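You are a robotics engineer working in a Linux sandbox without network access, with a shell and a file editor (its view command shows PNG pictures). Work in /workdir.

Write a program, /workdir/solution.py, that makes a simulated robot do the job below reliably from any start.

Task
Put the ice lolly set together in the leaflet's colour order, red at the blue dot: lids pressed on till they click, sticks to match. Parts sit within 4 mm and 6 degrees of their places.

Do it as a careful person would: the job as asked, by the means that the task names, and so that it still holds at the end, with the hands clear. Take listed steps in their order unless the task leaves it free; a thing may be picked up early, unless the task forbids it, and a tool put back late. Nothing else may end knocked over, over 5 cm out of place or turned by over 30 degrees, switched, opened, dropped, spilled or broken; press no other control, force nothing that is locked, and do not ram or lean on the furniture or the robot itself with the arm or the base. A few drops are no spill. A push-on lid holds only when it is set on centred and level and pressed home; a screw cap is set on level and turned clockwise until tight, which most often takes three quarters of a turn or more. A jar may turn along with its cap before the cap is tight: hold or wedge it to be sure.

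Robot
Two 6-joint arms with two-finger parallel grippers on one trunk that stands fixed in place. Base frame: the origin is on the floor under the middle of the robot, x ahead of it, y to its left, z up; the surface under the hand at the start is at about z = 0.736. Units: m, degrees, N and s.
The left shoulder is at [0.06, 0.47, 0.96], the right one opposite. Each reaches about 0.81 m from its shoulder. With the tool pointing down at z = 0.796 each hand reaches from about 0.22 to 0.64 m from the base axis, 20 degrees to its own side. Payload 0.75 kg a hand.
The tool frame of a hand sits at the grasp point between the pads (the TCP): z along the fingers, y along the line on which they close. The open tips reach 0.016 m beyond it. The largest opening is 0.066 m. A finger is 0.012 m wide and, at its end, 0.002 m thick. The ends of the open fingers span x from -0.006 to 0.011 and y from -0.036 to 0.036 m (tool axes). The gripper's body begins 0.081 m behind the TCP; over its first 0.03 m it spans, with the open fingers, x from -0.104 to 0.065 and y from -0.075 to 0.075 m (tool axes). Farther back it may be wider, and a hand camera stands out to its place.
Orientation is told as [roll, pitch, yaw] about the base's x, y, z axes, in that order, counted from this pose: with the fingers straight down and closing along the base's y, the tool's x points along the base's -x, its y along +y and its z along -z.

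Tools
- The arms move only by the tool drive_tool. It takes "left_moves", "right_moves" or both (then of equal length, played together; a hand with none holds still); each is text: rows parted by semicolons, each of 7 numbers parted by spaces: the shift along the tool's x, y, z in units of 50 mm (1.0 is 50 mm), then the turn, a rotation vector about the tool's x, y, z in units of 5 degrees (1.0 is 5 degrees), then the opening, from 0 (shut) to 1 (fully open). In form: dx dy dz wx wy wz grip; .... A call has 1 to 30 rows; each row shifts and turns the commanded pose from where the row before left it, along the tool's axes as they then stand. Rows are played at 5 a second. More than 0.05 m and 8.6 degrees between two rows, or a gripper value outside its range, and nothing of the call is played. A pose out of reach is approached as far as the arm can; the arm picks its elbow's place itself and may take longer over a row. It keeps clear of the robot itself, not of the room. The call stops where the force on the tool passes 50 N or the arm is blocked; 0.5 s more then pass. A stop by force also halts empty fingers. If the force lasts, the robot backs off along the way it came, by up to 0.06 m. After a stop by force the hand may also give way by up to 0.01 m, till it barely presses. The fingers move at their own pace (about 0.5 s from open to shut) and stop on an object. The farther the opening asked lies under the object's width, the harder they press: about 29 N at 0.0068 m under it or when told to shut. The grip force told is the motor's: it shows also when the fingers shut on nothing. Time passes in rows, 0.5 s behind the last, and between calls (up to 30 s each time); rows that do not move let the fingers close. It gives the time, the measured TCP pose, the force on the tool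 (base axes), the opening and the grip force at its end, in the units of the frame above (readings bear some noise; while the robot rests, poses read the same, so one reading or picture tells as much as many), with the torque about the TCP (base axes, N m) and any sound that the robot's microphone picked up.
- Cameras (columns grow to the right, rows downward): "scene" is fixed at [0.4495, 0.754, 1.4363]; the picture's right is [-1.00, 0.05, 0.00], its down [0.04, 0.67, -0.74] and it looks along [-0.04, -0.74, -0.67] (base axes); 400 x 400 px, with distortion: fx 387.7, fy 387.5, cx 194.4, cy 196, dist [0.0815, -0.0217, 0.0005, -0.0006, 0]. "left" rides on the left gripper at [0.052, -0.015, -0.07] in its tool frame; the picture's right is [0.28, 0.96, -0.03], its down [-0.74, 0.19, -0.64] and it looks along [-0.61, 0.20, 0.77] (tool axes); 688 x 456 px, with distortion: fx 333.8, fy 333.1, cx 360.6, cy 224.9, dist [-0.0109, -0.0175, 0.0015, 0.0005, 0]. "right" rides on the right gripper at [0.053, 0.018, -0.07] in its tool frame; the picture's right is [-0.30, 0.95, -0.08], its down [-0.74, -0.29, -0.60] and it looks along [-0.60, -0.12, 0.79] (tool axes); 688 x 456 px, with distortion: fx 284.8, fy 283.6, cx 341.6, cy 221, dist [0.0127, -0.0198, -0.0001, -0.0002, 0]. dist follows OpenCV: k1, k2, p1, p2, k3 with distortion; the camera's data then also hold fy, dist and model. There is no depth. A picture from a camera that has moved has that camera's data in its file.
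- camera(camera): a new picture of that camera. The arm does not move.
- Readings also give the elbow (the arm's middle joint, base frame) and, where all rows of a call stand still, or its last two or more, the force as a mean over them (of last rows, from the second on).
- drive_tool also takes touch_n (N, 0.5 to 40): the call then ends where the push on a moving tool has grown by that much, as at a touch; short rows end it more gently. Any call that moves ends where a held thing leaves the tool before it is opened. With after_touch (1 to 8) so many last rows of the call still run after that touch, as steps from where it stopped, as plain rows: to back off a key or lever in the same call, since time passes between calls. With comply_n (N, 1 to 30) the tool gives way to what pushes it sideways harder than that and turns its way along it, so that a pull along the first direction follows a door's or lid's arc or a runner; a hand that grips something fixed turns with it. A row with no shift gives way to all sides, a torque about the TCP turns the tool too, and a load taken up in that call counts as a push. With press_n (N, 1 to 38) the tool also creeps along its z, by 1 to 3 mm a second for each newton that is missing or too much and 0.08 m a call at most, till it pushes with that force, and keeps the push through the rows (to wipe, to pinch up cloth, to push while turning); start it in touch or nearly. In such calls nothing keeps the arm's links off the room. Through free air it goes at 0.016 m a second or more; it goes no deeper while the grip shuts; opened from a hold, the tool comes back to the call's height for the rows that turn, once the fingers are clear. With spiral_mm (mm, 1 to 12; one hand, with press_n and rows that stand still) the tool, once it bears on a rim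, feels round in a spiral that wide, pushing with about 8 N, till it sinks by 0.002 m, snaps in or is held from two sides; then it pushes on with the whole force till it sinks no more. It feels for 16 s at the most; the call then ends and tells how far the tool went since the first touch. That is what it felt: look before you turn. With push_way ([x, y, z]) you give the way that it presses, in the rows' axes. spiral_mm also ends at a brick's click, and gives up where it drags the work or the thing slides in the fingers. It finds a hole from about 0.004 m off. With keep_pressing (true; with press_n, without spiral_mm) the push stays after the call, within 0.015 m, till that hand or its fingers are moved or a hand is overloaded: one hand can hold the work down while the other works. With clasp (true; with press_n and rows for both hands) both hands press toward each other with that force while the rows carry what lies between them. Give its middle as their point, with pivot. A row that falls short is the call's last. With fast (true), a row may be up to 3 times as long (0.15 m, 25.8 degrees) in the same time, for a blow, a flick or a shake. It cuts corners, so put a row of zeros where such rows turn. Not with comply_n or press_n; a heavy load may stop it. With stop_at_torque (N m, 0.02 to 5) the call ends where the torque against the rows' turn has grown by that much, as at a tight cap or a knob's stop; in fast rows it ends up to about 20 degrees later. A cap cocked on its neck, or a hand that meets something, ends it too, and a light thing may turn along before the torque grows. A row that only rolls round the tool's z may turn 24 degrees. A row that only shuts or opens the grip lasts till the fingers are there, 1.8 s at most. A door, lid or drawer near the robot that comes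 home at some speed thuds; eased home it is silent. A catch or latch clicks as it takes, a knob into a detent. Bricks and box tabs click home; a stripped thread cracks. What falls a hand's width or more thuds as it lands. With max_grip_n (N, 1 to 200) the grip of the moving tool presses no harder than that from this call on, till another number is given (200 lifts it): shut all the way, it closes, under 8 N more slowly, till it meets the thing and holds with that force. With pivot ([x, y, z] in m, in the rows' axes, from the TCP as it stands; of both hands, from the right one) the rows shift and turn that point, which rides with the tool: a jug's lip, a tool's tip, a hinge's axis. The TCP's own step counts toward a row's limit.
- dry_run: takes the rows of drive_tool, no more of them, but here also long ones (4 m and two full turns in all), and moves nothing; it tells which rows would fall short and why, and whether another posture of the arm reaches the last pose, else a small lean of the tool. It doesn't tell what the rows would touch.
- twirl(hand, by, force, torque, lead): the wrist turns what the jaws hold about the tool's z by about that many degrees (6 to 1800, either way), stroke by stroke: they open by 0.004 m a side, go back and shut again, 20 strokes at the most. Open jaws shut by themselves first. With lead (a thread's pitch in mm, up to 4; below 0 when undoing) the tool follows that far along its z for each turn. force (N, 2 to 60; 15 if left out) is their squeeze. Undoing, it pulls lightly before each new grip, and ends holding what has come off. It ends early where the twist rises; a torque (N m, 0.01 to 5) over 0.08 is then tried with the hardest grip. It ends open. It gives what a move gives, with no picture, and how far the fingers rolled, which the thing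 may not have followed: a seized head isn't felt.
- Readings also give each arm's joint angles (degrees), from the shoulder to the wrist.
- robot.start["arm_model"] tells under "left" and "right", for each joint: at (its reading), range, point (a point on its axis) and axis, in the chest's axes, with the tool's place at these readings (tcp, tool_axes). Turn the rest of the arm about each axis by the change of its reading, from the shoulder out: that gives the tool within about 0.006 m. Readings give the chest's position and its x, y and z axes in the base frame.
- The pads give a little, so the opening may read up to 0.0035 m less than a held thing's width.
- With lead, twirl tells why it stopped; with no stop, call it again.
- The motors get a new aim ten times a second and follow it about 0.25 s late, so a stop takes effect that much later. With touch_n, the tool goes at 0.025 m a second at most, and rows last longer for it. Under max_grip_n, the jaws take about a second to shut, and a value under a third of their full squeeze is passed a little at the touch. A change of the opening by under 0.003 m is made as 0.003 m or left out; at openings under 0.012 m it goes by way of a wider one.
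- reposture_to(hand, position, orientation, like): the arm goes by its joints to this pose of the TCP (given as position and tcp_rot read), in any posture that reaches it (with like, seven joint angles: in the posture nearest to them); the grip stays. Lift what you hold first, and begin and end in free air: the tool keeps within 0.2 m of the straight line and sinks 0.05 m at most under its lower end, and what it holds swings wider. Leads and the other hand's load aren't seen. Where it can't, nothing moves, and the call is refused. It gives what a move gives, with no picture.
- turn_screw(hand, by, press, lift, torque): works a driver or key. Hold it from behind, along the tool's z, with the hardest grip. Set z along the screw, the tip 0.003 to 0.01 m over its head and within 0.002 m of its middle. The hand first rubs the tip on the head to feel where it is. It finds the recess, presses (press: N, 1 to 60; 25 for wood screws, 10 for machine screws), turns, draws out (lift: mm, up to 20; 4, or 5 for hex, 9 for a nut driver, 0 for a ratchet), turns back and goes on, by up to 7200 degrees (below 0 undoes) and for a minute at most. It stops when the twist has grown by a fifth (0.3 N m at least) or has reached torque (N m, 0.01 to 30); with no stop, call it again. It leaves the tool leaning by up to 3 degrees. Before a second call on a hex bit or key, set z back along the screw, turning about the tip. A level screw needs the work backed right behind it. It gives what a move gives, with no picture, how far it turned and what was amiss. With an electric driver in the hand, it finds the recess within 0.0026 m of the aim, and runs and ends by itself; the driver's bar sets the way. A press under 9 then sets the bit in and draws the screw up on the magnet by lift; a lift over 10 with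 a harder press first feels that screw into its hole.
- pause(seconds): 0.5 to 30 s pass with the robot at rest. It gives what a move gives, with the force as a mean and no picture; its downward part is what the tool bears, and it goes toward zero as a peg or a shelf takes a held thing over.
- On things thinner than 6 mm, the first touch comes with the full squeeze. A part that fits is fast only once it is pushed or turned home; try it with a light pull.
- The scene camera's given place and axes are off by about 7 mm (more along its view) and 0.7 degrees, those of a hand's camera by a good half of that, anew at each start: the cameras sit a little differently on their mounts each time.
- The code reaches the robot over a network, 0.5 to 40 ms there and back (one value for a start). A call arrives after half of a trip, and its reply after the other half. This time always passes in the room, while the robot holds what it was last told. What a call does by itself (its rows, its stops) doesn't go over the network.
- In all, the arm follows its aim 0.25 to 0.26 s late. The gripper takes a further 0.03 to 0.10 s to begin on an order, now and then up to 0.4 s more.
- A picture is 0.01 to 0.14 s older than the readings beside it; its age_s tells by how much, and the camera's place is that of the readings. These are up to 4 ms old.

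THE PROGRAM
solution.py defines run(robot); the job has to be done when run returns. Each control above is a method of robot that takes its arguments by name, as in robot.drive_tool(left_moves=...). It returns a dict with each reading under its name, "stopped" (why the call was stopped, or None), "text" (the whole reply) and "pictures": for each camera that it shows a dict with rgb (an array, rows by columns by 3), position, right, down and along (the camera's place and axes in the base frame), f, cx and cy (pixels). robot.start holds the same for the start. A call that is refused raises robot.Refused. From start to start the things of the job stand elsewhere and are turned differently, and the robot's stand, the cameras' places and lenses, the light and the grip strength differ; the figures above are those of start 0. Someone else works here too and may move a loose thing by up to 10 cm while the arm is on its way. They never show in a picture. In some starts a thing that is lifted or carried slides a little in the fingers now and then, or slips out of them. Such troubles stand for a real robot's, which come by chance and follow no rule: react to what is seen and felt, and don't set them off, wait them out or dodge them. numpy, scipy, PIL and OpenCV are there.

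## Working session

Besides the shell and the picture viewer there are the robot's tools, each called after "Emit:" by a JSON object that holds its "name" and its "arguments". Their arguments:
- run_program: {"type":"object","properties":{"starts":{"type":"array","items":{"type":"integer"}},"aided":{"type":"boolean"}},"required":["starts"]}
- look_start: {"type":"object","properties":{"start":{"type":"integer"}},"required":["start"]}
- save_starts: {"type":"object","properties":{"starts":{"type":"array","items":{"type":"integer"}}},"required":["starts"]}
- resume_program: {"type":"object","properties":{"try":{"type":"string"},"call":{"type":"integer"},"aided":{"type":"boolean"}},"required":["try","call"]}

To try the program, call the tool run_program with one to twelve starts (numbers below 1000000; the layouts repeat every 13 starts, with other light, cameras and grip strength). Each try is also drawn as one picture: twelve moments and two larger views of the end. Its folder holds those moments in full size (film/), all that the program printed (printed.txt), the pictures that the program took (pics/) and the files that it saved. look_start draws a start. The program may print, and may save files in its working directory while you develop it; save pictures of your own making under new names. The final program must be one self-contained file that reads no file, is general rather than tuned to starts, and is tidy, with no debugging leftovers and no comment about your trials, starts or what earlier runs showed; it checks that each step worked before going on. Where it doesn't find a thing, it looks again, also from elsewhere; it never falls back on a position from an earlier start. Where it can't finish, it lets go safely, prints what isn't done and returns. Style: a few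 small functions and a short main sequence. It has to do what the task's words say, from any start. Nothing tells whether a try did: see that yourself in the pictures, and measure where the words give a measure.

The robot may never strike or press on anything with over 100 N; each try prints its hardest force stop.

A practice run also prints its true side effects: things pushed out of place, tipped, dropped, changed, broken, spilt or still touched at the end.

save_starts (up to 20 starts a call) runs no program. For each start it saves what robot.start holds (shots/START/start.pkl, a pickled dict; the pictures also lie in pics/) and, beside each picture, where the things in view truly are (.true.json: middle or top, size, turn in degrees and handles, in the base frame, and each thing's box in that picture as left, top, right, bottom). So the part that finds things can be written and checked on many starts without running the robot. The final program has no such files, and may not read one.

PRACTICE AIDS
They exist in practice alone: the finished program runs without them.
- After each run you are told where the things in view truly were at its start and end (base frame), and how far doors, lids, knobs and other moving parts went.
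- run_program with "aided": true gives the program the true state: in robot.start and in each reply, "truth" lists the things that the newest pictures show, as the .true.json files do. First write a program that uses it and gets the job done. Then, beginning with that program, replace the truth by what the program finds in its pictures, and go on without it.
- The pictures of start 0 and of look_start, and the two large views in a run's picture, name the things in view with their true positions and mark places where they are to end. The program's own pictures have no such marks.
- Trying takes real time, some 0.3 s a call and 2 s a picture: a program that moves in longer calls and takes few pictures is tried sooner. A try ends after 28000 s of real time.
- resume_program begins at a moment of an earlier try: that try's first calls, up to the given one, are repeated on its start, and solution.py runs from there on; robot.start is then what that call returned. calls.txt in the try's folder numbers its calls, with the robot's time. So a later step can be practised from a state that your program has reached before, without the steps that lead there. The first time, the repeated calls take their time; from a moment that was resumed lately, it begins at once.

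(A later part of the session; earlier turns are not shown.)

```bash
cd /workdir && cat src/p5_paths.py src/p6_find.py
```

```text
# ---------------------------------------------------------------- paths and viewpoints

def strain(q):
    """How awkward a posture is."""
    return (np.maximum(0, np.maximum(LOWEST - q, q - HIGHEST) / (15 * DEG) + 1) ** 2).sum() + 0.1 * (q[3] ** 2 + 0.3 * q[5] ** 2)


def raised(arm, q):
    """A posture and others that lie ever higher over it."""
    lifts = np.array([(-10, 0), (-14, 12), (-25, 0), (-32, 20), (-50, 20), (-60, 40)]) * DEG
    straight = [arm.solve(shift(z=height) @ arm.tool(q)) for height in (0.04, 0.08)]
    swung = [np.clip(q + np.r_[0, lift, 0, 0, 0], np.minimum(q, LOWEST), np.maximum(q, HIGHEST)) for lift in lifts]
    return [tuple(via) for via in (q, *straight, *swung) if via is not None]


def route(arm, goal, margin=0.03):
    """A free path to the goal, with the hand raised on the way as far as needed; None if there is none."""
    obstacles, start = arm.scene.obstacles() + arm.other.bodies(), arm.joints()
    ends = [(arm.tool(q)[:3, 3], clearance(arm.bodies(q), obstacles, margin)) for q in (start, goal)]

    def clear(q):
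        needed = min(margin, *(gap - 0.002 + 5 * margin * norm(arm.tool(q)[:3, 3] - place) for place, gap in ends))
        return clearance(arm.bodies(q), obstacles, margin) >= needed and arm.tool(q)[0, 3] > 0.15

    @functools.lru_cache
    def free(a, b):
        return all(clear(q) for q in arm.between(a, b, margin))

    up, down = raised(arm, start), raised(arm, goal)
    pairs = sorted(itertools.product(range(len(up)), range(len(down))), key=sum)
    for middle, (i, j) in itertools.product(([], [tuple(PARKED)]), pairs):
        stops = [up[0], up[i], *middle, down[j], down[0]]
        legs = [leg for leg in zip(stops, stops[1:]) if leg[0] != leg[1]]
        if all(free(*leg) for leg in sorted(legs, key=lambda leg: norm(np.subtract(*leg)))):
            return [q for leg in legs for q in arm.between(*leg)]
    return None


def travel(arm, goal):
    """Go to the goal through free air; the other arm makes room if it has to."""
    if goal is None:
        raise Trouble(f'the {arm.side} arm cannot reach there')
    if abs(goal - arm.joints()).max() < 2 * DEG:
        return
    if clearance(arm.bodies(goal), arm.other.bodies(), 0.03) < 0.025 or not (path := route(arm, goal)):
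        arm.other.follow(route(arm.other, PARKED) or [])
        path = route(arm, goal) or route(arm, goal, 0.018) or route(arm, goal, 0.008)
    if not (path and arm.follow(path)):
        raise Trouble(f'the {arm.side} arm has no free way')


def glide(arm, pose, step=0.005, **options):
    """Move the tool to a pose in a straight line."""
    start = arm.tool()
    move = untwist(inv(start) @ pose)
    shares = np.linspace(0, 1, 2 + int(norm(move[:3]) / step))[1:]
    if not arm.follow([arm.reach(start @ twist(share * move)) for share in shares], **options):
        raise Trouble(f'the {arm.side} arm was stopped')


def settle(arm, pose, point, tolerance, hover=0.0):
    """Nudge the sticky joints till a point (tool frame) is where the pose puts it. Tells whether it was there already.

    With hover it stays that much higher, from where the shoulder alone will bring it there.
    """
    for attempt in range(40):
        q, slopes = arm.joints(), arm.slopes(point)
        step = arm.reach(pose) - q
        step[3:] *= abs(step[3:]) > 0.6 * DEG
        step[:3] = np.linalg.solve(slopes[:, :3], carry(pose, point) - carry(arm.tool(), point) - slopes[:, 3:] @ step[3:])
        step[1] += hover / slopes[2, 1]
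        arc = slopes[:, 1] / slopes[2, 1]
        for k in (0, 2):
            if norm(slopes[:, k] - arc * slopes[2, k]) * abs(step[k]) < tolerance:
                step[1], step[k] = step[1] + step[k] * slopes[2, k] / slopes[2, 1], 0
        step[1] *= abs(step[1] * slopes[2, 1]) > 1.5 * MM
        log('   settle', step / DEG) #dbg
        if not step.any():
            return attempt == 0
        if not arm.follow([q + step]):
            break
    raise Trouble(f'the {arm.side} arm does not settle')


def viewpoint(arm, points, distance, cost, elevations, avoid):
    """The cheapest posture from which the hand camera sees the points; None if there is none."""
    centre, back, options = points.mean(0), turn(x=-20 * DEG) @ inv(arm.mount()), []
    for azimuth, elevation, far in itertools.product(range(0, 360, 20), elevations, (distance, 1.3 * distance)):
        eye = shift(*centre) @ turn(z=azimuth * DEG) @ turn(y=(90 + elevation) * DEG) @ shift(z=-far)
        for roll in range(0, 360, 30):
            q = arm.solve(eye @ turn(z=roll * DEG) @ back)
            if q is not None and q[4] > 25 * DEG:
                options.append((strain(q) + 2 * far / distance + cost(q, eye), q, eye[:3, 3]))
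    obstacles, best, best_cost = arm.scene.obstacles() + avoid, None, np.inf
    for value, q, eye in sorted(options, key=lambda option: option[0]):
        if value > best_cost:
            break
        if clearance(arm.bodies(q, FULL_OPENING), obstacles, 0.03) >= 0.03 and arm.tool(q)[0, 3] > 0.2:
            bodies = [(shape, shift(*-eye) @ pose) for shape, pose in obstacles if shape is not TABLE]
            value += 8 * (first_hit(bodies, points - eye) < 0.97).mean()
            if value < best_cost:
                best, best_cost = q, value
    return best


def next_view(arm, places, views):
    """A posture, unlike the earlier ones, that shows the places which have been seen least."""
    lens, mount = View(arm.first_picture, arm), arm.mount()
    earlier = np.array([view.read for view in views if view.arm is arm] or [PARKED])
    need = 0.45 ** sum((view.sight(places) for view in views), np.zeros(len(places)))
    nearby = norm(places[:, None] - places, axis=2) < 0.11

    def cost(q, eye):
        novelty = min(2.2, norm((q - earlier) * (2, 1, 1, 1.3, 1, 0.8), axis=1).min())
        return -1.5 * novelty - 8 * lens.sight(places, arm.tool(q) @ mount) @ need / need.sum()

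    target = places[np.argmax(nearby @ need * RNG.uniform(0.7, 1, len(places)))]
    return viewpoint(arm, target[None], 0.3, cost, (55, 70, 85), arm.other.bodies(PARKED))


def survey(arm, places, count, views):
    """Take so many pictures of these places, staying above all that may stand there unseen."""
    arm.scene.unseen = [(TABLE, shift(z=0.87))]
    for _ in range(count):
        with contextlib.suppress(Trouble):
            travel(arm.other, PARKED)
            travel(arm, next_view(arm, places, views))
            views.append(arm.scene.snap(arm))
    arm.scene.unseen = []


# ---------------------------------------------------------------- finding things

CELL = 0.0025
GRID = np.moveaxis(np.mgrid[0.17:0.85:CELL, -0.56:0.65:CELL], 0, -1)
ON_SIDE, ON_END, UPSIDE_DOWN = turn(x=90 * DEG), turn(y=90 * DEG), turn(x=math.pi)
RESTS = {'stand': [np.eye(4)], 'holder': [np.eye(4)], 'stick': [ON_SIDE, np.eye(4), ON_END],
         'mould': [np.eye(4), ON_SIDE, ON_END, UPSIDE_DOWN], 'lid': [np.eye(4), UPSIDE_DOWN, ON_SIDE, ON_END]}
SEAT_PLAY = {'mould': spread(0.7, 0.7, 1.5, 1.2, 1.2, 1.5), 'lid': spread(0.5, 0.5, 2, 2, 2, 1.5),
             'stick': spread(1, 1, 1.5, 2, 2, 4)}


def resting(shape, rotation):
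    """The shape so turned, with its middle over the origin and its lowest point on the ground."""
    corners = carry(rotation, shape.corners)
    return shift(*-carry(rotation, shape.centre)[:2], -corners[:, 2].min()) @ rotation


def colour_map(views, colour, height):
    """For each cell of the table: the share of views that show the colour at that height over it."""
    points = np.dstack([GRID, np.full(GRID.shape[:2], height)])
    values, sights = np.swapaxes([view.lookup(view.mask(colour), points) for view in views], 0, 1)
    return (values * sights).sum(0) / (sights.sum(0) + 0.5)


def peaks(image, count):
    """The highest local maxima of a map."""
    found = np.argwhere((image > 0.06) & (image >= cv2.dilate(image, np.ones((15, 15)))))
    return sorted(map(tuple, found), key=lambda cell: -image[cell])[:count]


def top_face(scene, shape, rest):
    """The height of a resting shape, and a filter that answers to its top as seen from above."""
    top, span = carry(rest, shape.corners)[:, 2].max(), int(shape.radius / CELL) + 10
    cells = np.moveaxis(np.mgrid[-span:span + 1, -span:span + 1], 0, -1) * CELL
    rays = np.c_[cells.reshape(-1, 2), np.full((2 * span + 1) ** 2, -10)]
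    face = (shape.cast(shift(z=-10) @ scene.scaling() @ shift(z=-top) @ rest, rays)[0] < 1.0008).reshape(cells.shape[:2])
    face = face if shape is SHAPES['mould'] else binary_fill_holes(face)
    near, far = (cv2.dilate(np.uint8(face), np.ones((size, size))) for size in (3, 13))
    around = (far - near) * (1 + 4 * binary_fill_holes(face))
    return top, np.float32(face / face.sum() - around / around.sum())


def spots(scene, part, rest, views):
    """Places and yaws at which the part's top stands out in its colour, the likeliest first."""
    top, face = top_face(scene, part.shape, rest)
    share = colour_map(views, part.colour, carry(scene.pose(), np.array([0, 0, top - 0.001]))[2])
    taken = np.zeros(share.shape, np.uint8)
    for shape, pose in [scene.leaflet] + [(p.shape, p.pose()) for p in scene.placed() if p.colour == part.colour]:
        cells = np.int32((carry(pose, shape.corners)[:, :2] - GRID[0, 0]) / CELL)
        cv2.fillConvexPoly(taken, cv2.convexHull(cells[:, ::-1]), 1)
    yaws, middle = np.arange(0, 180, 15), (len(face) // 2,) * 2
    scores = np.array([cv2.filter2D(share, -1, cv2.warpAffine(face, cv2.getRotationMatrix2D(middle, int(yaw), 1), face.shape))
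                       for yaw in yaws])
    best = scores.max(0) * (1 - taken)
    return [(GRID[i, j] / scene.scale(), yaw * DEG) for i, j in peaks(best, 6) for yaw in yaws[np.argsort(-scores[:, i, j])[:3]]]


def guesses(scene, part, views):
    """Ways to attach a part that are worth a trial."""
    if part.goal and part.goal.parent.root() is scene:
        yield *part.goal[:3], 2 * SEAT_PLAY[part.kind]
    if part.kind == 'stick' and scene.holder.parent:
        for y, x in itertools.product((0, -16, 16), SLOTS):
            yield scene.holder, shift(x * MM, y * MM, 8 * MM), np.eye(4), SEAT_PLAY['stick'] * (3 if y else 1)
    doubt = max(5, 0.1 * part.shape.radius / MM)
    for rotation in RESTS[part.kind]:
        rest, part.parent = resting(part.shape, rotation), None
        lying = abs(rotation[2, 2]) < 0.5
        tilt = 2 if lying else 0.1
        for (spot, yaw), flip in itertools.product(spots(scene, part, rest, views), (0, math.pi)[:1 + lying]):
            yield scene, shift(*spot), turn(z=yaw + flip) @ rest, spread(doubt, doubt, 0.2 + tilt / 2, tilt, tilt, 7)


def clearest(scene, part, views):
    """The views that show most of the part, the best first."""
    points, scores = carry(part.pose(), part.shape.points[::len(part.shape.points) // 40]), []
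    for view in views:
        rays = carry(inv(view.pose), points)
        sight = ((view.sight(points) > 0.1) & (first_hit(sum(scene.around(view, part), []), rays) > 0.97)).mean()
        scores.append((sight > 0.35) * sight ** 3 * view.focal[0] / norm(rays.mean(0)))
    return [views[k] for k in np.argsort(scores)[::-1] if scores[k]]


def confirmed(scene, part, views):
    """Whether the clearest views agree that the part is where it is attached. If not, they leave no trace."""
    before, ayes, noes = scene.belief.state(), 0, 0
    for view in clearest(scene, part, views)[:5]:
        least = SEEN if ayes else PLAINLY_SEEN
        if noes < 2 and (share := scene.measure(view, part, least)) is not None:
            ayes, noes = ayes + (share >= least), noes + (share < least)
    twins = [other for other in scene.placed() if other.kind == part.kind and norm(other.centre() - part.centre()) < 0.015]
    if noes < 2 and ayes >= 2 + noes and len(twins) == 1:
        return True
    scene.belief.restore(before)
    return False


def find(scene, part, views):
    """Search the views for a part."""
    for guess in guesses(scene, part, views):
        part.attach(*guess)
        if confirmed(scene, part, views):
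            return True
    part.parent = None
    return False


def calibrate(scene, views):
    """Find the stand and, from all views of it, the errors of the arms. Tells whether most views agree."""
    doubts = scene.belief.covariance.copy()
    if not find(scene, scene.stand, views):
        return False
    for again in (False, True):
        if again:
            scene.belief.covariance = doubts
            scene.belief.loosen(scene.stand.slot, spread(20, 20, 0.1, 0.1, 0.1, 5))
        votes = [(view.arm, (scene.measure(view, scene.stand, 0.7) or 0) >= 0.7) for view in clearest(scene, scene.stand, views)]
    for view in views:
        with view.arm.as_at(view.read):
            view.pose = view.arm.camera()
    return all(votes.count((arm, True)) >= max(3, 2 * votes.count((arm, False))) for arm in scene.arms)


def read_leaflet(scene, views):
    """Find the row of four colours in the leaflet's view from above: it gives their order and the board's place."""
    height, rows = 0.054, []
    maps = [cv2.GaussianBlur(colour_map(views, colour, scene.pose()[2, 3] + height), (0, 0), 2) for colour in COLOURS]
    for cells in itertools.product(*(peaks(share * (GRID[..., 0] > 0.58), 8) for share in maps)):
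        order = sorted(range(4), key=lambda k: -cells[k][1])
        steps = np.diff([GRID[cells[k]] for k in order], axis=0)
        if abs(steps - steps.mean(0)).max() < 0.008 and 0.024 < norm(steps.mean(0)) < 0.034:
            rows.append((min(share[cell] for share, cell in zip(maps, cells)), order, cells))
    if not rows or max(rows)[0] < 0.25 or 0 not in (max(rows)[1][0], max(rows)[1][-1]):
        return False
    _, order, cells = max(rows)
    step, middle = np.polyfit(np.arange(4) - 1.5, [GRID[cells[k]] for k in order], 1)
    width = 14.4 * norm(step) / MM
    board = Shape([(ring(width, 200, 0, at=(0, 100)), ring(width, 10, 280, at=(0, 167)))], step=15)
    foot = shift(-4.55 * norm(step), -height / math.tan(60 * DEG))
    scene.leaflet = board, shift(*middle, scene.pose()[2, 3]) @ turn(z=math.atan2(step[1], step[0])) @ foot
    scene.order = [COLOURS[k] for k in (order if order[0] == 0 else order[::-1])]
    return True


def dot_end(scene, views):
    """Which end of the stand's x axis has the blue dot: 1, -1, or 0 if that is not clear."""
    dot = np.dstack([*np.mgrid[128:133:2, 29:34:2], np.full((3, 3), 4)]) * MM
    seen = [sum(np.prod(view.lookup(view.mask('blue'), carry(scene.stand.pose(), dot * (end, end, 1))), axis=0).mean()
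                for view in views) for end in (1, -1)]
    return int(np.sign(seen[0] - seen[1])) if max(seen) > 1 + 2 * min(seen) else 0
```

```bash
cd /workdir && cat src/p7_plan.py src/p8_handle.py src/p9_job.py
```

```text
# ---------------------------------------------------------------- grasps

# For each kind: heights at which to hold it and its sizes there (mm), and how well it must be lined up (m).
Kind = namedtuple('Kind', 'holds sizes tolerance')
KINDS = {'mould': Kind((70, 78), (45.4, 25.4), 0.0007), 'lid': Kind((12,), (54, 34), 0.0004),
         'stick': Kind((88, 97), (22.8, 7.5), 0.0003)}
# Where a part is to go, and how deep it goes in there (m).
Goal = namedtuple('Goal', 'parent joint offset depth')
# The tool's pose in the part's frame, the part's width between the pads, and the opening to come with.
Grasp = namedtuple('Grasp', 'cost arm pose width opening')
BACK_OFF, LIFT, PAD = shift(z=-0.045), 0.04, shift(z=-0.007)


def goal_pose(goal):
    return rigid(goal.parent.pose() @ goal.joint @ goal.offset)


def lowest(arm, tool):
    return carry(tool, arm.hand(0.03).corners)[:, 2].min()


def effort(arm, tool, lift, opening, obstacles):
    """What it costs to bring the tool to a pose, along its fingers or from above; infinite if it cannot be done."""
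    postures, gap = [], 0.008
    for pose in (tool, shift(z=lift) @ tool, tool @ BACK_OFF):
        postures.append(arm.solve(pose))
        if postures[-1] is None or lowest(arm, pose) < arm.scene.pose()[2, 3] - 0.002:
            return np.inf
    for q in (*postures, (postures[0] + postures[1]) / 2, (postures[0] + postures[2]) / 2):
        gap = clearance(arm.bodies(q, opening, load=False), obstacles, gap)
        if gap < 0.002:
            return np.inf
    return max(map(strain, postures)) + 2 * (1 + tool[2, 2]) + 400 * (0.008 - gap)


def grasps(scene, part, pose, skews=(0,)):
    """All ways to take the part at this pose, the cheapest first."""
    kind, obstacles, found = KINDS[part.kind], scene.obstacles(part)[1:], []
    for arm, skew, quarter, lean, hold in itertools.product(scene.arms, skews, range(4), range(-172, 181, 8), kind.holds):
        tool = pose @ shift(z=hold * MM * scene.scale()) @ turn(z=(quarter * 90 + skew) * DEG) @ turn(y=(180 - lean) * DEG) @ PAD
        if tool[2, 2] < -0.3 and abs(tool[2, 1]) < 0.3 and not (skew and quarter % 2):
            across, width = np.roll(kind.sizes, quarter) * MM * scene.scale()
            width = width * math.cos(skew * DEG) + across * abs(math.sin(skew * DEG))
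            rise = max(0, scene.pose()[2, 3] + 0.002 - lowest(arm, tool))
            tool, extra = shift(z=rise) @ tool, abs(skew) / 10 + 200 * rise + (hold != kind.holds[0])
            for opening in (min(width + room, FULL_OPENING) for room in (0.018, 0.01) if rise < 0.011):
                cost = effort(arm, tool, LIFT, opening, obstacles) + extra + 150 * (width + 0.018 - opening)
                if cost < np.inf:
                    found.append(Grasp(cost, arm, inv(pose) @ tool, width, opening))
                    break
    return sorted(found, key=lambda grasp: grasp.cost)


def best_way(scene, part, options, goal):
    """The cheapest grasp that also brings the part to the goal, either way round: (cost, grasp, goal)."""
    best, obstacles = (np.inf, None, None), scene.obstacles(part)[1:]
    ends = [(end, goal_pose(end)) for end in (goal, goal._replace(offset=goal.offset @ turn(z=math.pi)))]
    for grasp, (end, pose) in itertools.product(options, ends):
        if grasp.cost < best[0]:
            cost = grasp.cost + effort(grasp.arm, pose @ grasp.pose, goal.depth + 0.015, grasp.width + 0.008, obstacles)
            best = (cost, grasp, end) if cost < best[0] else best
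    return best


def stopovers(scene, part):
    """Groups of free places where the part could be set down to be taken anew, the best group first."""
    obstacles, room = scene.obstacles(part)[1:], Shape([block(100, 100, 0, 100, 45)], step=10)
    places = [at for at in itertools.product(np.arange(0.26, 0.56, 0.05), np.arange(-0.3, 0.31, 0.06))
              if clearance([(room, shift(*at, scene.pose()[2, 3]))], obstacles, 0.01) >= 0.01]
    if part.kind == 'stick' and scene.holder.parent:
        slots = [Goal(scene.holder, shift(x * MM, 0, 8 * MM), np.eye(4), 0.03) for x in SLOTS]
        others = [stick.pose()[:3, 3] for stick in scene.sticks.values() if stick.root() is scene]
        yield [slot for slot in slots if all(norm(goal_pose(slot)[:3, 3] - foot) > 0.03 for foot in others)]
    for rotation in [ON_SIDE] if part.kind == 'stick' else [np.eye(4), ON_SIDE, ON_END]:
        yield [Goal(scene, shift(*np.divide(at, scene.scale())), turn(z=yaw * DEG) @ resting(part.shape, rotation), 0)
               for at in places for yaw in range(0, 180 if rotation[2, 2] > 0.5 else 360, 36)]


def plan_stopover(scene, part, options, goal):
    """A way to a stopover from which the goal is in reach: (cost, grasp, stopover)."""
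    onward, best = grasps(scene, part, goal_pose(goal))[:40], (np.inf, None, None)
    for group in stopovers(scene, part):
        for stop in group:
            later = best_way(scene, part, onward, stop)[0]
            if later < best[0]:
                cost, grasp, stop = best_way(scene, part, options, stop)
                best = (cost + later, grasp, stop) if cost + later < best[0] else best
        if best[1]:
            break
    return best


def plan_move(scene, part, options=None):
    """A grasp and where to bring the part with it: to the goal if that can be done, else to a stopover."""
    pose, goal = rigid(part.pose()), part.goal
    options = options or grasps(scene, part, pose)
    if not options and part.parent is scene:
        options = grasps(scene, part, pose, (-45, -35, -25, -15, 15, 25, 35, 45))
    cost, grasp, end = best_way(scene, part, options, goal)
    if options and grasp is None:
        cost, grasp, end = plan_stopover(scene, part, options, goal)
    if grasp is None:
        raise Trouble(f'there is no way to bring the {part} to its place')
    return grasp, end


# ---------------------------------------------------------------- handling

HELD_PLAY, TABLE_PLAY = spread(1.5, 0.7, 1.5, 1.5, 2, 1.5), spread(3, 3, 1, 2, 2, 4)
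HOVER = 0.0045


def lose(part):
    part.parent, part.done = None, False
    raise Trouble(f'the {part} is not where it was')


def misfit(part, goal):
    """The shift and turn of a part against a goal."""
    return untwist(inv(goal_pose(goal)) @ rigid(part.pose()))


def tool_over(part, goal, height):
    """The tool pose that holds the part so high over its goal."""
    return goal_pose(goal) @ shift(z=height) @ inv(rigid(part.pose())) @ part.parent.tool()


def foot(part):
    """The middle of a held part's lower end in the tool frame."""
    return carry(inv(part.parent.tool()), part.pose()[:3, 3])


def squeezed(part, arm):
    """The part's pose in the hand once the pads have centred and squared it."""
    local = inv(arm.pose()) @ part.pose()
    axis = local[:3, abs(local[1, :2]).argmax()]
    local = inv(PAD) @ turn(*np.cross(axis * np.sign(axis[1]), (0, 1, 0))) @ PAD @ local
    return shift(y=-local[1, 3]) @ local


def pick(scene, part, grasp):
    """Take a part and lift it clear. Returns the grasp as it has turned out."""
    arm = grasp.arm
    travel(arm, arm.solve(rigid(part.pose()) @ grasp.pose @ BACK_OFF))
    arm.grip(grasp.opening)
    for short in (0.025, 0):
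        if not all(scene.look([arm], part)):
            lose(part)
        pose = rigid(part.pose()) @ grasp.pose
        glide(arm, pose @ shift(z=-short))
    settle(arm, pose, np.zeros(3), 0.001)
    log(' at grasp', untwist(inv(pose) @ arm.tool()) / UNIT) #dbg
    arm.grip(0)
    log(' width', arm.get('width'), grasp.width) #dbg
    if arm.get('width') < 0.4 * grasp.width:
        release(arm, grasp.opening)
        raise Trouble(f'the fingers missed the {part}')
    seat = part.parent
    part.attach(arm, np.eye(4), squeezed(part, arm), HELD_PLAY)
    glide(arm, shift(z=LIFT + part.goal.depth * (seat is part.goal.parent)) @ arm.tool(), 0.008, learn=False)
    scene.look([arm], part)
    log(' in hand', untwist(inv(grasp.pose) @ inv(rigid(part.pose())) @ arm.tool()) / UNIT) #dbg
    return grasp._replace(cost=0, pose=inv(rigid(part.pose())) @ arm.tool(), width=arm.get('width') + MM)


def release(arm, opening):
    arm.grip(opening)
    glide(arm, arm.tool() @ BACK_OFF, 0.008)


def watch(scene, part, goal):
    """Set the free hand's camera across the line of sight of the working one. Returns the arms that can see."""
    arm, mouth = part.parent, goal_pose(goal) @ shift(z=goal.depth * scene.scale())
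    points = carry(mouth, np.vstack([ring(46, 26, 8), ring(20, 10, 20), ring(20, 10, 40)]))
    sight = points.mean(0) - arm.camera()[:3, 3]
    low = tool_over(part, goal, 0)
    avoid = [body for pose in (arm.tool(), low, low @ BACK_OFF) for body in arm.bodies(arm.solve(pose, np.inf), load=False)]
    q = viewpoint(arm.other, points, 0.2, lambda q, eye: 4 * (eye[:3, 2] @ sight / norm(sight)) ** 2, (20, 32, 45, 58), avoid)
    try:
        travel(arm.other, q)
    except Trouble:
        return [arm]
    log(' observer at %.2f, cos %.2f' % (norm(arm.other.camera()[:3, 3] - mouth[:3, 3]), unit(sight) @ unit(mouth[:3, 3] - arm.other.camera()[:3, 3]))) #dbg
    return [arm, arm.other]


def check(scene, eyes, part, goal):
    """Measure a held part and its seat anew; returns the part's misfit."""
    seat_seen, part_seen = scene.look(eyes, goal.parent, part)
    if not (seat_seen and part_seen):
        raise Trouble(f'the {part if seat_seen else goal.parent} is not to be seen')
    log(' misfit', misfit(part, goal) / UNIT - (0, 0, goal.depth * scene.scale() / MM, 0, 0, 0)) #dbg
    return misfit(part, goal)


def line_up(scene, eyes, part, goal, aside):
    """Hold the part just over the mouth of its seat, as seen in the newest pictures."""
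    mouth = goal.depth * scene.scale()
    for attempt in range(6):
        pose = shift(*aside) @ tool_over(part, goal, mouth)
        if settle(part.parent, pose, foot(part), KINDS[part.kind].tolerance, HOVER) and attempt:
            return
        check(scene, eyes, part, goal)


def enter(scene, eyes, part, goal):
    """Dip the part's lower end into its seat by the shoulder alone; after a miss, try again close by."""
    arm, mouth = part.parent, goal.depth * scene.scale()
    check(scene, eyes, part, goal)
    for attempt in range(8):
        line_up(scene, eyes, part, goal, RNG.standard_normal(2) * 0.15 * MM * min(attempt, 3))
        above = arm.joints()
        dip = (mouth - 0.0035 - misfit(part, goal)[2]) / arm.slopes(foot(part))[2, 1] * np.eye(6)[1]
        DEV['centre'] = 1 #dbg
        arm.follow([above + dip * share for share in (0.3, 0.65, 1)], learn=False)
        DEV['centre'] = 0 #dbg
        log(' dip', dip / DEG, (arm.joints() - above) / DEG, arm.get('force')) #dbg
        if check(scene, eyes, part, goal)[2] < mouth - 0.0015:
            log(' ENTERED', part, attempt) #dbg
            return
        arm.follow([above])
    raise Trouble(f'the {part} does not go in')


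def press(arm, point):
    """Push a point of the tool frame straight down, ever harder, till it clicks."""
    rest, give, clicked = arm.read + arm.sag, -arm.slopes(point)[2] / STIFFNESS, False
    for force in range(4, 41, 4):
        going = arm.send([arm.read * 0 + rest + give * force] * 2)
        log(' press', force, arm.get('force'), (arm.aim - arm.read) / DEG, arm.get('position')) #dbg
        clicked = 'click' in arm.reply['text']
        if clicked or not going:
            break
    arm.send([arm.read + arm.sag] * 2)
    return clicked


def place(scene, part, goal):
    """Bring the held part to a goal, let go and look how it sits."""
    arm, eyes = part.parent, [part.parent]
    travel(arm, arm.reach(tool_over(part, goal, goal.depth * scene.scale() + 0.02)))
    if goal.depth:
        eyes = watch(scene, part, goal)
        enter(scene, eyes, part, goal)
    if goal.depth and part.kind == 'lid':
        part.clicked = press(arm, foot(part))
    else:
        glide(arm, tool_over(part, goal, 0), 0.008, learn=False)
    if goal.depth: check(scene, eyes, part, goal); log(' down', arm.get('force')) #dbg
    arm.grip(arm.get('width') + 0.009)
    part.attach(*goal[:3], SEAT_PLAY[part.kind] if goal.depth else TABLE_PLAY)
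    glide(arm, arm.tool() @ BACK_OFF, 0.008)
    if not all(scene.look(eyes, part)):
        lose(part)
    log(' SITS', part, misfit(part, goal) / UNIT) #dbg


# ---------------------------------------------------------------- the job

PLACES = np.mgrid[0.26:0.75:0.04, -0.46:0.57:0.04, 0.78:0.79].reshape(3, -1).T
MIDDLE = PLACES[(abs(PLACES[:, :2] - (0.38, 0.02)) < (0.1, 0.17)).all(1)]


def sweep(scene, views):
    """Let each arm picture the middle of the table and its own half."""
    for arm in scene.arms:
        fresh = []
        survey(arm, MIDDLE, 4, fresh)
        views += fresh
        survey(arm, PLACES[PLACES[:, 1] * np.sign(arm.shoulder[1]) > -0.05], 7, views)


def explore(scene):
    """Find the stand, its dot, the leaflet and the loose parts. Returns the stand's windows, from the dot on."""
    views, calibrated, end = [], False, 0
    for arm in scene.arms:
        arm.grip(0)
    for _ in range(3):
        sweep(scene, views)
        calibrated = calibrated or calibrate(scene, views)
        end = end or calibrated and dot_end(scene, views)
        log('explore', calibrated, end, len(views)) #dbg
        if end and (scene.order or read_leaflet(scene, views)):
            if all([part.parent or find(scene, part, views) for part in scene.parts]):
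                break
    if not (end and scene.order):
        raise Trouble('the stand, its dot or the leaflet was not found')
    return [Goal(scene.stand, shift(-end * x * MM, 0, 4 * MM), np.eye(4), 0.0461) for x in WINDOWS]


def cost_of(scene, part, goals):
    options = grasps(scene, part, rigid(part.pose())) if part.root() else []
    return [best_way(scene, part, options, goal)[0] for goal in goals]


def assign(scene, windows):
    """Give each mould a window within its reach, and each lid and stick its place in the leaflet's order."""
    costs = {mould: np.minimum(cost_of(scene, mould, windows), 50) for mould in scene.moulds}
    row = min(itertools.permutations(scene.moulds), key=lambda row: sum(costs[mould][k] for k, mould in enumerate(row)))
    for window, mould, colour in zip(windows, row, scene.order):
        mould.goal = window
        scene.lids[colour].goal = Goal(mould, shift(z=79 * MM), np.eye(4), 0.006)
        scene.sticks[colour].goal = Goal(scene.lids[colour], shift(z=-55.9 * MM), np.eye(4), 0.066)


def fit_part(scene, part):
    for _ in range(4):
        grasp, end = plan_move(scene, part)
        log('MOVE', part, desc(grasp), end.parent) #dbg
        held = pick(scene, part, grasp)
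        place(scene, part, plan_move(scene, part, [held])[1])
        if part.parent is part.goal.parent:
            part.done = True
            return


def assemble(scene, parts):
    """Fit these parts, the hardest first, while there is most room."""
    todo = [part for part in parts if not part.done]
    while todo:
        checkpoint(scene) #dbg
        part = max(todo, key=lambda part: np.nan_to_num(cost_of(scene, part, [part.goal])[0], posinf=-1))
        todo.remove(part)
        fit_part(scene, part)


def run(robot):
    scene = Scene(robot)
    assign(scene, explore(scene))
    for parts in (scene.moulds, scene.lids.values(), scene.sticks.values()):
        assemble(scene, parts)
```

```bash
cd /workdir && cat src/dev.py src/go.py off.py t11.py sub.py ov.py; ls runs; tail -120 runs/012_start0/log.txt | cut -c1-220
```

```text
# ================================================================ dev harness
import pickle, time, sys, traceback, os, io, base64, zlib
np.set_printoptions(suppress=True, precision=2, linewidth=200, floatmode='fixed')
UNIT = spread(1, 1, 1, 1, 1, 1)
FITS, DEV = [], dict(n=0, file=None, pics=True)
def unit(v): return v / norm(v)
def log(*a):
    if DEV['file']: print('#%d' % DEV['n'], *a, file=DEV['file'], flush=True)
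def desc(p):
    g = p.pose; return '%s%s%+d%s' % (p.arm.side[0], 'se'[int(abs(g[0, 1]) > .72)], round(math.degrees(math.acos(-g[2, 2])) * np.sign(-g[2, 0])), 'k' if .1 < abs(g[0, 1]) < .9 else '')
def overlay(scene, view, parts=None, z=1):
    im = np.clip(view.rgb[:, :, ::-1], 0, 255).astype(np.uint8).copy()
    if z != 1: im = cv2.resize(im, None, fx=z, fy=z, interpolation=cv2.INTER_CUBIC)
    for p in parts or scene.placed():
        if not p.root(): continue
        e = outline(view, p, inv(view.pose) @ p.pose(), *scene.around(view, p))
        for u in e.pixels: cv2.circle(im, tuple(np.round(((u + .5) * z - .5) * 16).astype(int)), 10, (255, 0, 255), -1, cv2.LINE_AA, 4)
    return im[::-1, ::-1].copy()
def report(scene):
    for view in {id(f[0]): f[0] for f in FITS}.values():
        fs = [f for f in FITS if f[0] is view]
        if not hasattr(view, 'n') or view.n < DEV['n'] - 1: continue
        log('  pic', view.n, view.arm.side[0], ' '.join(p.kind + ':' + ('-' if f is None else '%.2f/%d/%d' % (f.quality, m, f.count)) for v, p, f, m in fs))
        if DEV['pics']: cv2.imwrite('o%04d.jpg' % view.n, overlay(scene, view, list({f[1] for f in fs})), [1, 90])
    FITS.clear()
_snap = Scene.snap
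def snap(self, arm):
    v = _snap(self, arm); v.n = DEV['n']; return v
Scene.snap = snap
Scene.__str__ = lambda s: 'table'
class Tap:
    def __init__(s, robot):
        s.r, s.start, s.Refused, s.log = robot, robot.start, robot.Refused, []
    def __getattr__(s, name):
        if name.startswith('__'): raise AttributeError(name)
        def call(**kw):
            t = time.time(); r = getattr(s.r, name)(**kw); DEV['n'] += 1; DEV[name] = DEV.get(name, 0) + np.array([time.time() - t, 1])
            s.log.append((name, kw, dict(r, pictures={c: dict(p, rgb=None) for c, p in r.get('pictures', {}).items()})))
            extra = [l for l in r['text'].split('\n') if l.strip() and not l.startswith(('left', 'right', 'chest', 't:', 'stops so'))]
            if name == 'drive_tool' and (extra or r['stopped']): log('  TEXT', extra)
            return r
        return call
class Pick(pickle.Pickler):
    def persistent_id(s, o):
        if isinstance(o, Tap): return 'tap'
        if isinstance(o, type) and globals().get(o.__name__) is o: return 'class ' + o.__name__
        for k, v in SHAPES.items():
            if o is v: return 'shape ' + k
def thaw(data, tap):
    u = pickle.Unpickler(io.BytesIO(data))
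    u.persistent_load = lambda p: tap if p == 'tap' else globals()[p[6:]] if p.startswith('class') else SHAPES[p[6:]]
    scene, DEV['n'], RNG.bit_generator.state = u.load()
    return scene
def checkpoint(scene):
    log('CHECKPOINT cpu %.0f' % time.process_time(), DEV.get('camera'), DEV.get('drive_tool'))
    if DEV['pics']: Pick(open('ck%04d.pkl' % DEV['n'], 'wb')).dump((scene, DEV['n'], RNG.bit_generator.state))
    DEV['parts'] = DEV.get('parts', 99) - 1
    if DEV['parts'] < 0: raise KeyboardInterrupt
_run = run
def run(robot):
    global Scene, assign, explore
    tap = Tap(robot); DEV['file'] = DEV['file'] or open('log.txt', 'w')
    if 'CK' in globals():
        scene = thaw(zlib.decompress(base64.b64decode(CK)), tap); keep = Scene
        def Scene(robot):
            global Scene
            Scene = keep; return scene
        assign = explore = lambda *a: None
    try: _run(tap)
    except KeyboardInterrupt: pass
    except BaseException: log(traceback.format_exc()); print('CRASH', traceback.format_exc()[-200:])
    finally: pickle.dump(dict(start=tap.start, log=tap.log), open('log.pkl', 'wb'))
import sys,pickle,time,importlib,os,glob
os.system('python3 /workdir/build.py off')
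import main as S
from main import *
from mont import mont
from truth import things
class Stub:
    def __init__(s,start): s.start=start
def getlog(path):
    path=path if '/' in path else 'runs/'+path
    L=pickle.load(open(path+'/log.pkl','rb'));files=sorted(glob.glob(path+'/pics/*.png'));cams=[r for n,k,r in L['log'] if n=='camera']
    for r,f in zip(cams,files[len(files)-len(cams):]):
        for p in r['pictures'].values(): p['file']=f
    return L
def pic(p):
    return p if p['rgb'] is not None else dict(p,rgb=cv2.imread(p['file'])[:,:,::-1])
def load(path,upto=None):
    L=getlog(path);scene=Scene(Stub(L['start']));views=[]
    for i,(n,k,r) in enumerate(L['log'][:upto]):
        if n=='drive_tool':
            for a in scene.arms: a.reply=r;a.note(a.solve(a.reading(),np.inf))
        if n=='camera':
            a=scene.arms[k['camera']=='right'];views.append(View(pic(r['pictures'][a.side]),a));views[-1].truth=r.get('truth');views[-1].n=i+1
    return scene,views
def yaw(p): T=p.pose();return math.degrees(math.atan2(T[1,0],T[0,0]))
def truthify(scene,n):
    th=things(n%13);s=scene.scale();m=iter(scene.moulds);z0=[t for t in th if t['name']=='lolly stand'][0]['foot_top_z'][0]
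    for t in th:
        k=t['name'].split()[-1];c=t['name'].split()[0]
        p={'holder':scene.holder,'lid':scene.lids.get(c),'stick':scene.sticks.get(c)}.get(k) if k!='mould' else next(m,None)
        if p: p.attach(scene,shift(*np.array(t['centre'][:2])/s,.008*(k=='stick')),turn(z=t['yaw']*DEG),spread(3,3,.5,2,2,2) if k=='stick' else spread(3,3,.3,.1,.1,1.5))
class End(BaseException): pass
class Replay:
    class Refused(Exception): pass
        s.L=getlog(path);s.start=s.L['start'];s.stop=1e9
        t=open('runs/'+path+'/log.txt').readline();s.base=int(t.split()[0][1:]) if 'CHECKPOINT' in t else 0
    def __getattr__(s,name):
        def call(**kw):
            i=DEV['n']-s.base
            if i>=len(s.L['log']) or DEV['n']>=s.stop or s.L['log'][i][0]!=name or set(kw)!=set(s.L['log'][i][1]) or kw.get('camera')!=s.L['log'][i][1].get('camera'): raise End(DEV['n'])
            r=s.L['log'][i][2]
            return dict(r,pictures={c:pic(p) for c,p in r['pictures'].items()})
        return call
def replay(path,ck=None,stop=1e9,quiet=False):
    "returns (scene, {function name: its locals}) where the replay ended"
    R=Replay(path);R.stop=stop;tap=Tap(R);DEV.update(n=0,pics=False,file=None if quiet else sys.stdout)
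    keep=S.Scene,S.assign,S.explore
    if ck:
        scene=thaw(open('runs/%s/ck%04d.pkl'%(path,ck),'rb').read(),tap);S.Scene=lambda r:scene;S.assign=S.explore=lambda *a:None
    try: S.run(tap)
    except BaseException as e:
        print('ENDED',repr(e));tb=e.__traceback__;F={}
        while tb: F[tb.tb_frame.f_code.co_name]=dict(tb.tb_frame.f_locals);tb=tb.tb_next
        return F['run']['scene'],F
    finally: S.Scene,S.assign,S.explore=keep
def ckpt(path,ck): return thaw(open('runs/%s/ck%04d.pkl'%(path,ck),'rb').read(),None)
def zoom(scene,view,parts,z=3,pad=25):
    "crop round parts[0]; green = matched edge samples, red = not"
    im=cv2.resize(np.clip(view.rgb[:,:,::-1],0,255).astype(np.uint8),None,fx=z,fy=z,interpolation=cv2.INTER_CUBIC);box=None
    for p in parts:
        e=outline(view,p,inv(view.pose)@p.pose(),*scene.around(view,p))
        if not len(e.pixels): continue
        f=contrasts(view.channels(p.colour),e,1).max(1)
        for u,c in zip(e.pixels,f): cv2.circle(im,tuple(np.round(((u+.5)*z-.5)*16).astype(int)),16,(0,255,0) if c>.8 else (0,0,255),-1,cv2.LINE_AA,4)
        if box is None: c=view.project(carry(inv(view.pose)@p.pose(),p.shape.corners))[0];box=np.int32(np.maximum(c.min(0)-pad,0)*z),np.int32((c.max(0)+pad)*z)
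    return im[box[0][1]:box[1][1],box[0][0]:box[1][0]][::-1,::-1].copy()
VIEWS={}
def _keep(self,arm,f=Scene.snap):
    v=f(self,arm);VIEWS[v.n]=v;return v
Scene.snap=_keep
from off import *
def table(parts):
    L=getlog(parts[0][0]);scene=Scene(Stub(L['start']));C={a.side:a.reading() for a in scene.arms};R=[];last={a.side:(a.read,a.read) for a in scene.arms}
    for i,(n,k,r) in enumerate(sum((getlog(p)['log'][:u] for p,u in parts),[])):
        if n!='drive_tool': continue
        for a in scene.arms:
            a.reply=r
            if a.side+'_moves' not in k: continue
            rows=k[a.side+'_moves'].split(';')
            for row in rows: C[a.side]=C[a.side]@twist(np.array(row.split(),float)[:6]*spread(50,50,50,5,5,5))
            q=a.solve(a.reading(),np.inf);aim=a.solve(C[a.side],np.inf)
            R.append((i+1,a.side,len(rows),aim/DEG,q/DEG,last[a.side][0]/DEG,last[a.side][1]/DEG));last[a.side]=aim,q
    return scene,R
if __name__=='__main__':
  scene,R=table([('008_start0',119),('009_start0',None)])
  for i,s,n,aim,q,a0,q0 in R:
    if 161<i<225: print(i,n,'daim',aim-a0,'dq',q-q0,'lag',aim-q)
def sub(f,a,b):
    f='/workdir/src/'+f if '/' not in f else f
    s=open(f).read();assert s.count(a)==1,(f,s.count(a),a);open(f,'w').write(s.replace(a,b))
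def between(f,a,b,new):
    f='/workdir/src/'+f;s=open(f).read();i=s.index(a);j=s.index(b,i+1) if b else len(s);open(f,'w').write(s[:i]+new+s[j:])
import sys,cv2
from mont import mont
ims=[]
for n in sys.argv[2].split(','):
    im=cv2.imread('runs/%s/o%04d.jpg'%(sys.argv[1],int(n)));cv2.putText(im,n,(5,20),0,0.6,(255,255,0),2);ims.append(im)
mont(ims,int(sys.argv[3]) if len(sys.argv)>3 else 2,scale=float(sys.argv[4]) if len(sys.argv)>4 else 1)
002_start0
003_start0
003_start4
003_start9
004_start0
005_start0
005_start2
005_start4
006_start0
007_start0
008_start0
009_start0
010_start0
011_start0
012_start0
#361    settle [-0.12  0.00  0.00 -0.00  0.00  0.00]
#362    settle [-0.10  0.00  0.00 -0.00  0.00 -0.00]
#363    settle [-0.10  0.00  0.00 -0.00  0.00 -0.00]
#364    settle [ 0.00  0.00  0.14 -0.00  0.00  0.00]
#365    settle [ 0.00  0.00 -0.16 -0.00  0.00  0.00]
#366    settle [ 0.16  0.00 -0.16 -0.00  0.00  0.00]
#367    settle [ 0.15  0.00  0.00 -0.00  0.00  0.00]
#368    settle [ 0.15  0.00  0.00 -0.00  0.00  0.00]
#369    settle [ 0.15  0.00  0.00 -0.00  0.00  0.00]
#370    settle [ 0.15  0.00  0.00 -0.00  0.00  0.00]
#371    settle [ 0.00  0.00  0.00 -0.00  0.00  0.00]
#373   pic 372 l stand:0.92/2/132 stand:0.92/1/132 mould:0.69/0/204 mould:0.67/0/189
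#373   pic 373 r stand:0.74/0/239 stand:0.73/1/241 mould:0.68/3/137 mould:0.70/2/137
#373  misfit [ 1.87  0.60  4.08  0.26 -0.68  0.04]
#373    settle [ 0.00 -0.00  0.00  0.00  0.00  0.00]
#374  dip [0.00 0.92 0.00 0.00 0.00 0.00] [ 0.13  0.77 -0.02 -0.01 -0.19  0.09] [-1.5, 1.8, 0.3]
#376   pic 375 l stand:0.92/0/127 stand:0.91/1/128 mould:0.75/0/203 mould:0.72/0/204
#376   pic 376 r stand:0.76/0/239 stand:0.73/10/238 mould:0.73/0/95 mould:0.75/0/98
#376  misfit [ 0.72  0.98 -2.49  0.01 -0.33 -0.17]
#376  ENTERED white mould 0
#379   pic 378 l stand:0.98/0/69 stand:0.99/0/70 mould:0.66/0/144 mould:0.65/0/139
#379   pic 379 r stand:0.73/0/238 stand:0.73/0/239 mould:0.78/6/96 mould:0.78/5/97
#379  misfit [ -0.14   0.84 -47.22   0.21  -0.21   0.22]
#379  down [1.2, -1.0, 8.4]
#383   pic 382 l stand:0.91/2/238 stand:0.91/1/232 mould:0.71/0/157 mould:0.72/0/157
#383   pic 383 r stand:0.75/0/235 stand:0.76/4/239 mould:0.90/11/171 mould:0.90/9/171
#383  SITS white mould [-0.84 -1.35  1.29 -1.18  0.72  0.28]
#383 CHECKPOINT cpu 4 [ 8.48 13.00] [45.90 26.00]
#383 MOVE red lid rs+52 white mould
#386   pic 386 r lid:0.89/4/249 lid:0.89/1/251
#388   pic 388 r lid:0.75/2/184 lid:0.76/0/183
#389    settle [ 0.00 -0.20  0.23  0.68  0.00 -0.91]
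#390    settle [-0.12 -0.24  0.20  0.00  0.00  0.00]
#391    settle [-0.12 -0.00  0.00  0.00  0.00  0.00]
#392    settle [ 0.00 -0.00  0.00 -0.00  0.00  0.00]
#392  at grasp [ 0.51  0.94  0.73  0.05  0.16 -0.20]
#393  width 0.0354 0.03598730163671863
#395   nudged red lid
#395   pic 395 r lid:0.90/0/62 lid:0.99/0/88
#395  in hand [-0.10  0.07  1.14 -1.17  0.47 -0.35]
#398  observer at 0.22, cos -0.34
#400   pic 399 r stand:- stand:- mould:0.80/5/158 mould:0.80/0/161 lid:1.00/2/59 lid:0.98/0/58
#400   pic 400 l stand:0.80/2/238 stand:0.80/2/238 mould:- mould:- lid:0.91/6/235 lid:0.91/4/234
#400  misfit [-4.85 -0.34 16.79 -0.15  0.44  1.06]
#400    settle [ 0.45  1.29  0.23  1.43 -2.33 -0.94]
#401    settle [ 0.33  0.15 -0.58  0.70 -0.00 -0.60]
#402    settle [ 0.14 -0.64  1.37  0.00 -0.00 -0.00]
#403    settle [ 0.00 -0.82  1.68  0.00  0.00 -0.00]
#404    settle [-0.06 -0.51  0.00  0.00  0.00 -0.00]
#405    settle [-0.12 -0.18 -0.33  0.00  0.00  0.00]
#406    settle [ 0.00 -0.00  0.00 -0.00  0.00  0.00]
#408   pic 407 r stand:- stand:- mould:0.70/1/79 mould:0.76/0/72 lid:0.93/1/61 lid:0.95/0/64
#408   pic 408 l stand:0.78/1/245 stand:0.80/2/230 mould:- mould:- lid:0.87/13/235 lid:0.88/12/234
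#408  misfit [-0.19 -0.48  3.43  0.06 -0.40  0.42]
#408    settle [ 0.14 -0.32  0.47 -0.00 -0.65  0.00]
#409    settle [ 0.22 -0.00  0.00 -0.00  0.00  0.00]
#410    settle [ 0.08  0.00 -0.17 -0.00  0.00  0.00]
#411    settle [ 0.04  0.00 -0.19 -0.00  0.00  0.00]
#412    settle [ 0.00  0.36 -0.20 -0.00  0.00  0.67]
#413    settle [ 0.00  0.35 -0.22 -0.00  0.00  0.00]
#414    settle [ 0.00  0.35  0.00 -0.00  0.00  0.00]
#415    settle [-0.11  0.60 -0.47 -0.00  0.62  0.00]
#416    settle [-0.03  0.16  0.23 -0.00  0.00 -0.00]
#417    settle [-0.12  0.21 -0.53 -0.00  0.00 -0.00]
#418    settle [-0.14  0.00  0.00 -0.00 -0.00 -0.00]
#419    settle [-0.10 -0.15  0.47 -0.00 -0.00 -0.00]
#420    settle [ 0.12  0.00 -1.16 -0.68  0.00  0.00]
#421    settle [ 0.07  0.00 -0.18 -0.00  0.00  0.00]
#422    settle [ 0.07  0.00 -0.17 -0.00  0.00  0.00]
#423    settle [ 0.08  0.16  0.00 -0.00  0.00  0.00]
#424    settle [ 0.07  0.00  0.26 -0.00  0.00  0.00]
#425    settle [-0.04  0.15  0.00  0.00 -0.00 -0.00]
#426    settle [-0.05 -0.00  0.00 -0.00 -0.00  0.00]
#427    settle [ 0.00 -0.00 -0.28 -0.00  0.00  0.00]
#428    settle [ 0.00 -0.15  0.37 -0.00 -0.00  0.00]
#429    settle [ 0.00 -0.19 -0.43 -0.00  0.00  0.79]
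#430    settle [ 0.00  0.00 -0.44 -0.00  0.00  0.72]
#431    settle [ 0.09  0.00 -0.49 -0.64  0.00  0.60]
#432    settle [ 0.00  0.00  0.32 -0.00  0.00  0.00]
#433    settle [ 0.05  0.00  0.28 -0.00  0.00 -0.00]
#434    settle [ 0.05  0.00  0.00 -0.00  0.00 -0.00]
#435    settle [ 0.05  0.00  0.00 -0.00  0.00 -0.00]
#436    settle [ 0.05  0.00  0.00 -0.00  0.00 -0.00]
#437    settle [-0.07  0.00 -0.23 -0.00  0.00 -0.00]
#438    settle [-0.09  0.22  0.33 -0.00 -0.00 -0.00]
#439    settle [-0.08 -0.00  0.00 -0.00  0.00 -0.00]
#440    settle [-0.05  0.00 -0.28 -0.00  0.00  0.00]
#441    settle [ 0.00  0.00 -0.20 -0.00  0.00 -0.00]
#442    settle [ 0.00 -0.00 -0.15 -0.00  0.00 -0.00]
#443    settle [ 0.00 -0.00 -0.15 -0.00  0.00 -0.00]
#444    settle [ 0.07 -0.00  0.22 -0.00  0.00 -0.75]
#445    settle [ 0.04 -0.00  0.00  0.00  0.00 -0.00]
#446    settle [ 0.00 -0.00 -0.22  0.00  0.00 -0.00]
#447    settle [-0.03 -0.00  0.00  0.00  0.00 -0.65]
#448 Traceback (most recent call last):
  File "solution.py", line 1396, in run
    try: _run(tap)
         ~~~~^^^^^
  File "solution.py", line 1323, in run
    assemble(scene, parts)
    ~~~~~~~~^^^^^^^^^^^^^^
  File "solution.py", line 1316, in assemble
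    fit_part(scene, part)
    ~~~~~~~~^^^^^^^^^^^^^
  File "solution.py", line 1303, in fit_part
    place(scene, part, plan_move(scene, part, [held])[1])
    ~~~~~^^^^^^^^^^^^^^^^^^^^^^^^^^^^^^^^^^^^^^^^^^^^^^^^
  File "solution.py", line 1236, in place
    enter(scene, eyes, part, goal)
    ~~~~~^^^^^^^^^^^^^^^^^^^^^^^^^
  File "solution.py", line 1203, in enter
    line_up(scene, eyes, part, goal, RNG.standard_normal(2) * 0.15 * MM * min(attempt, 3))
    ~~~~~~~^^^^^^^^^^^^^^^^^^^^^^^^^^^^^^^^^^^^^^^^^^^^^^^^^^^^^^^^^^^^^^^^^^^^^^^^^^^^^^^
  File "solution.py", line 1193, in line_up
    if settle(part.parent, pose, foot(part), KINDS[part.kind].tolerance, HOVER) and attempt:
       ~~~~~~^^^^^^^^^^^^^^^^^^^^^^^^^^^^^^^^^^^^^^^^^^^^^^^^^^^^^^^^^^^^^^^^^^
  File "solution.py", line 791, in settle
    raise Trouble(f'the {arm.side} arm does not settle')
<run_path>.Trouble: the right arm does not settle
```

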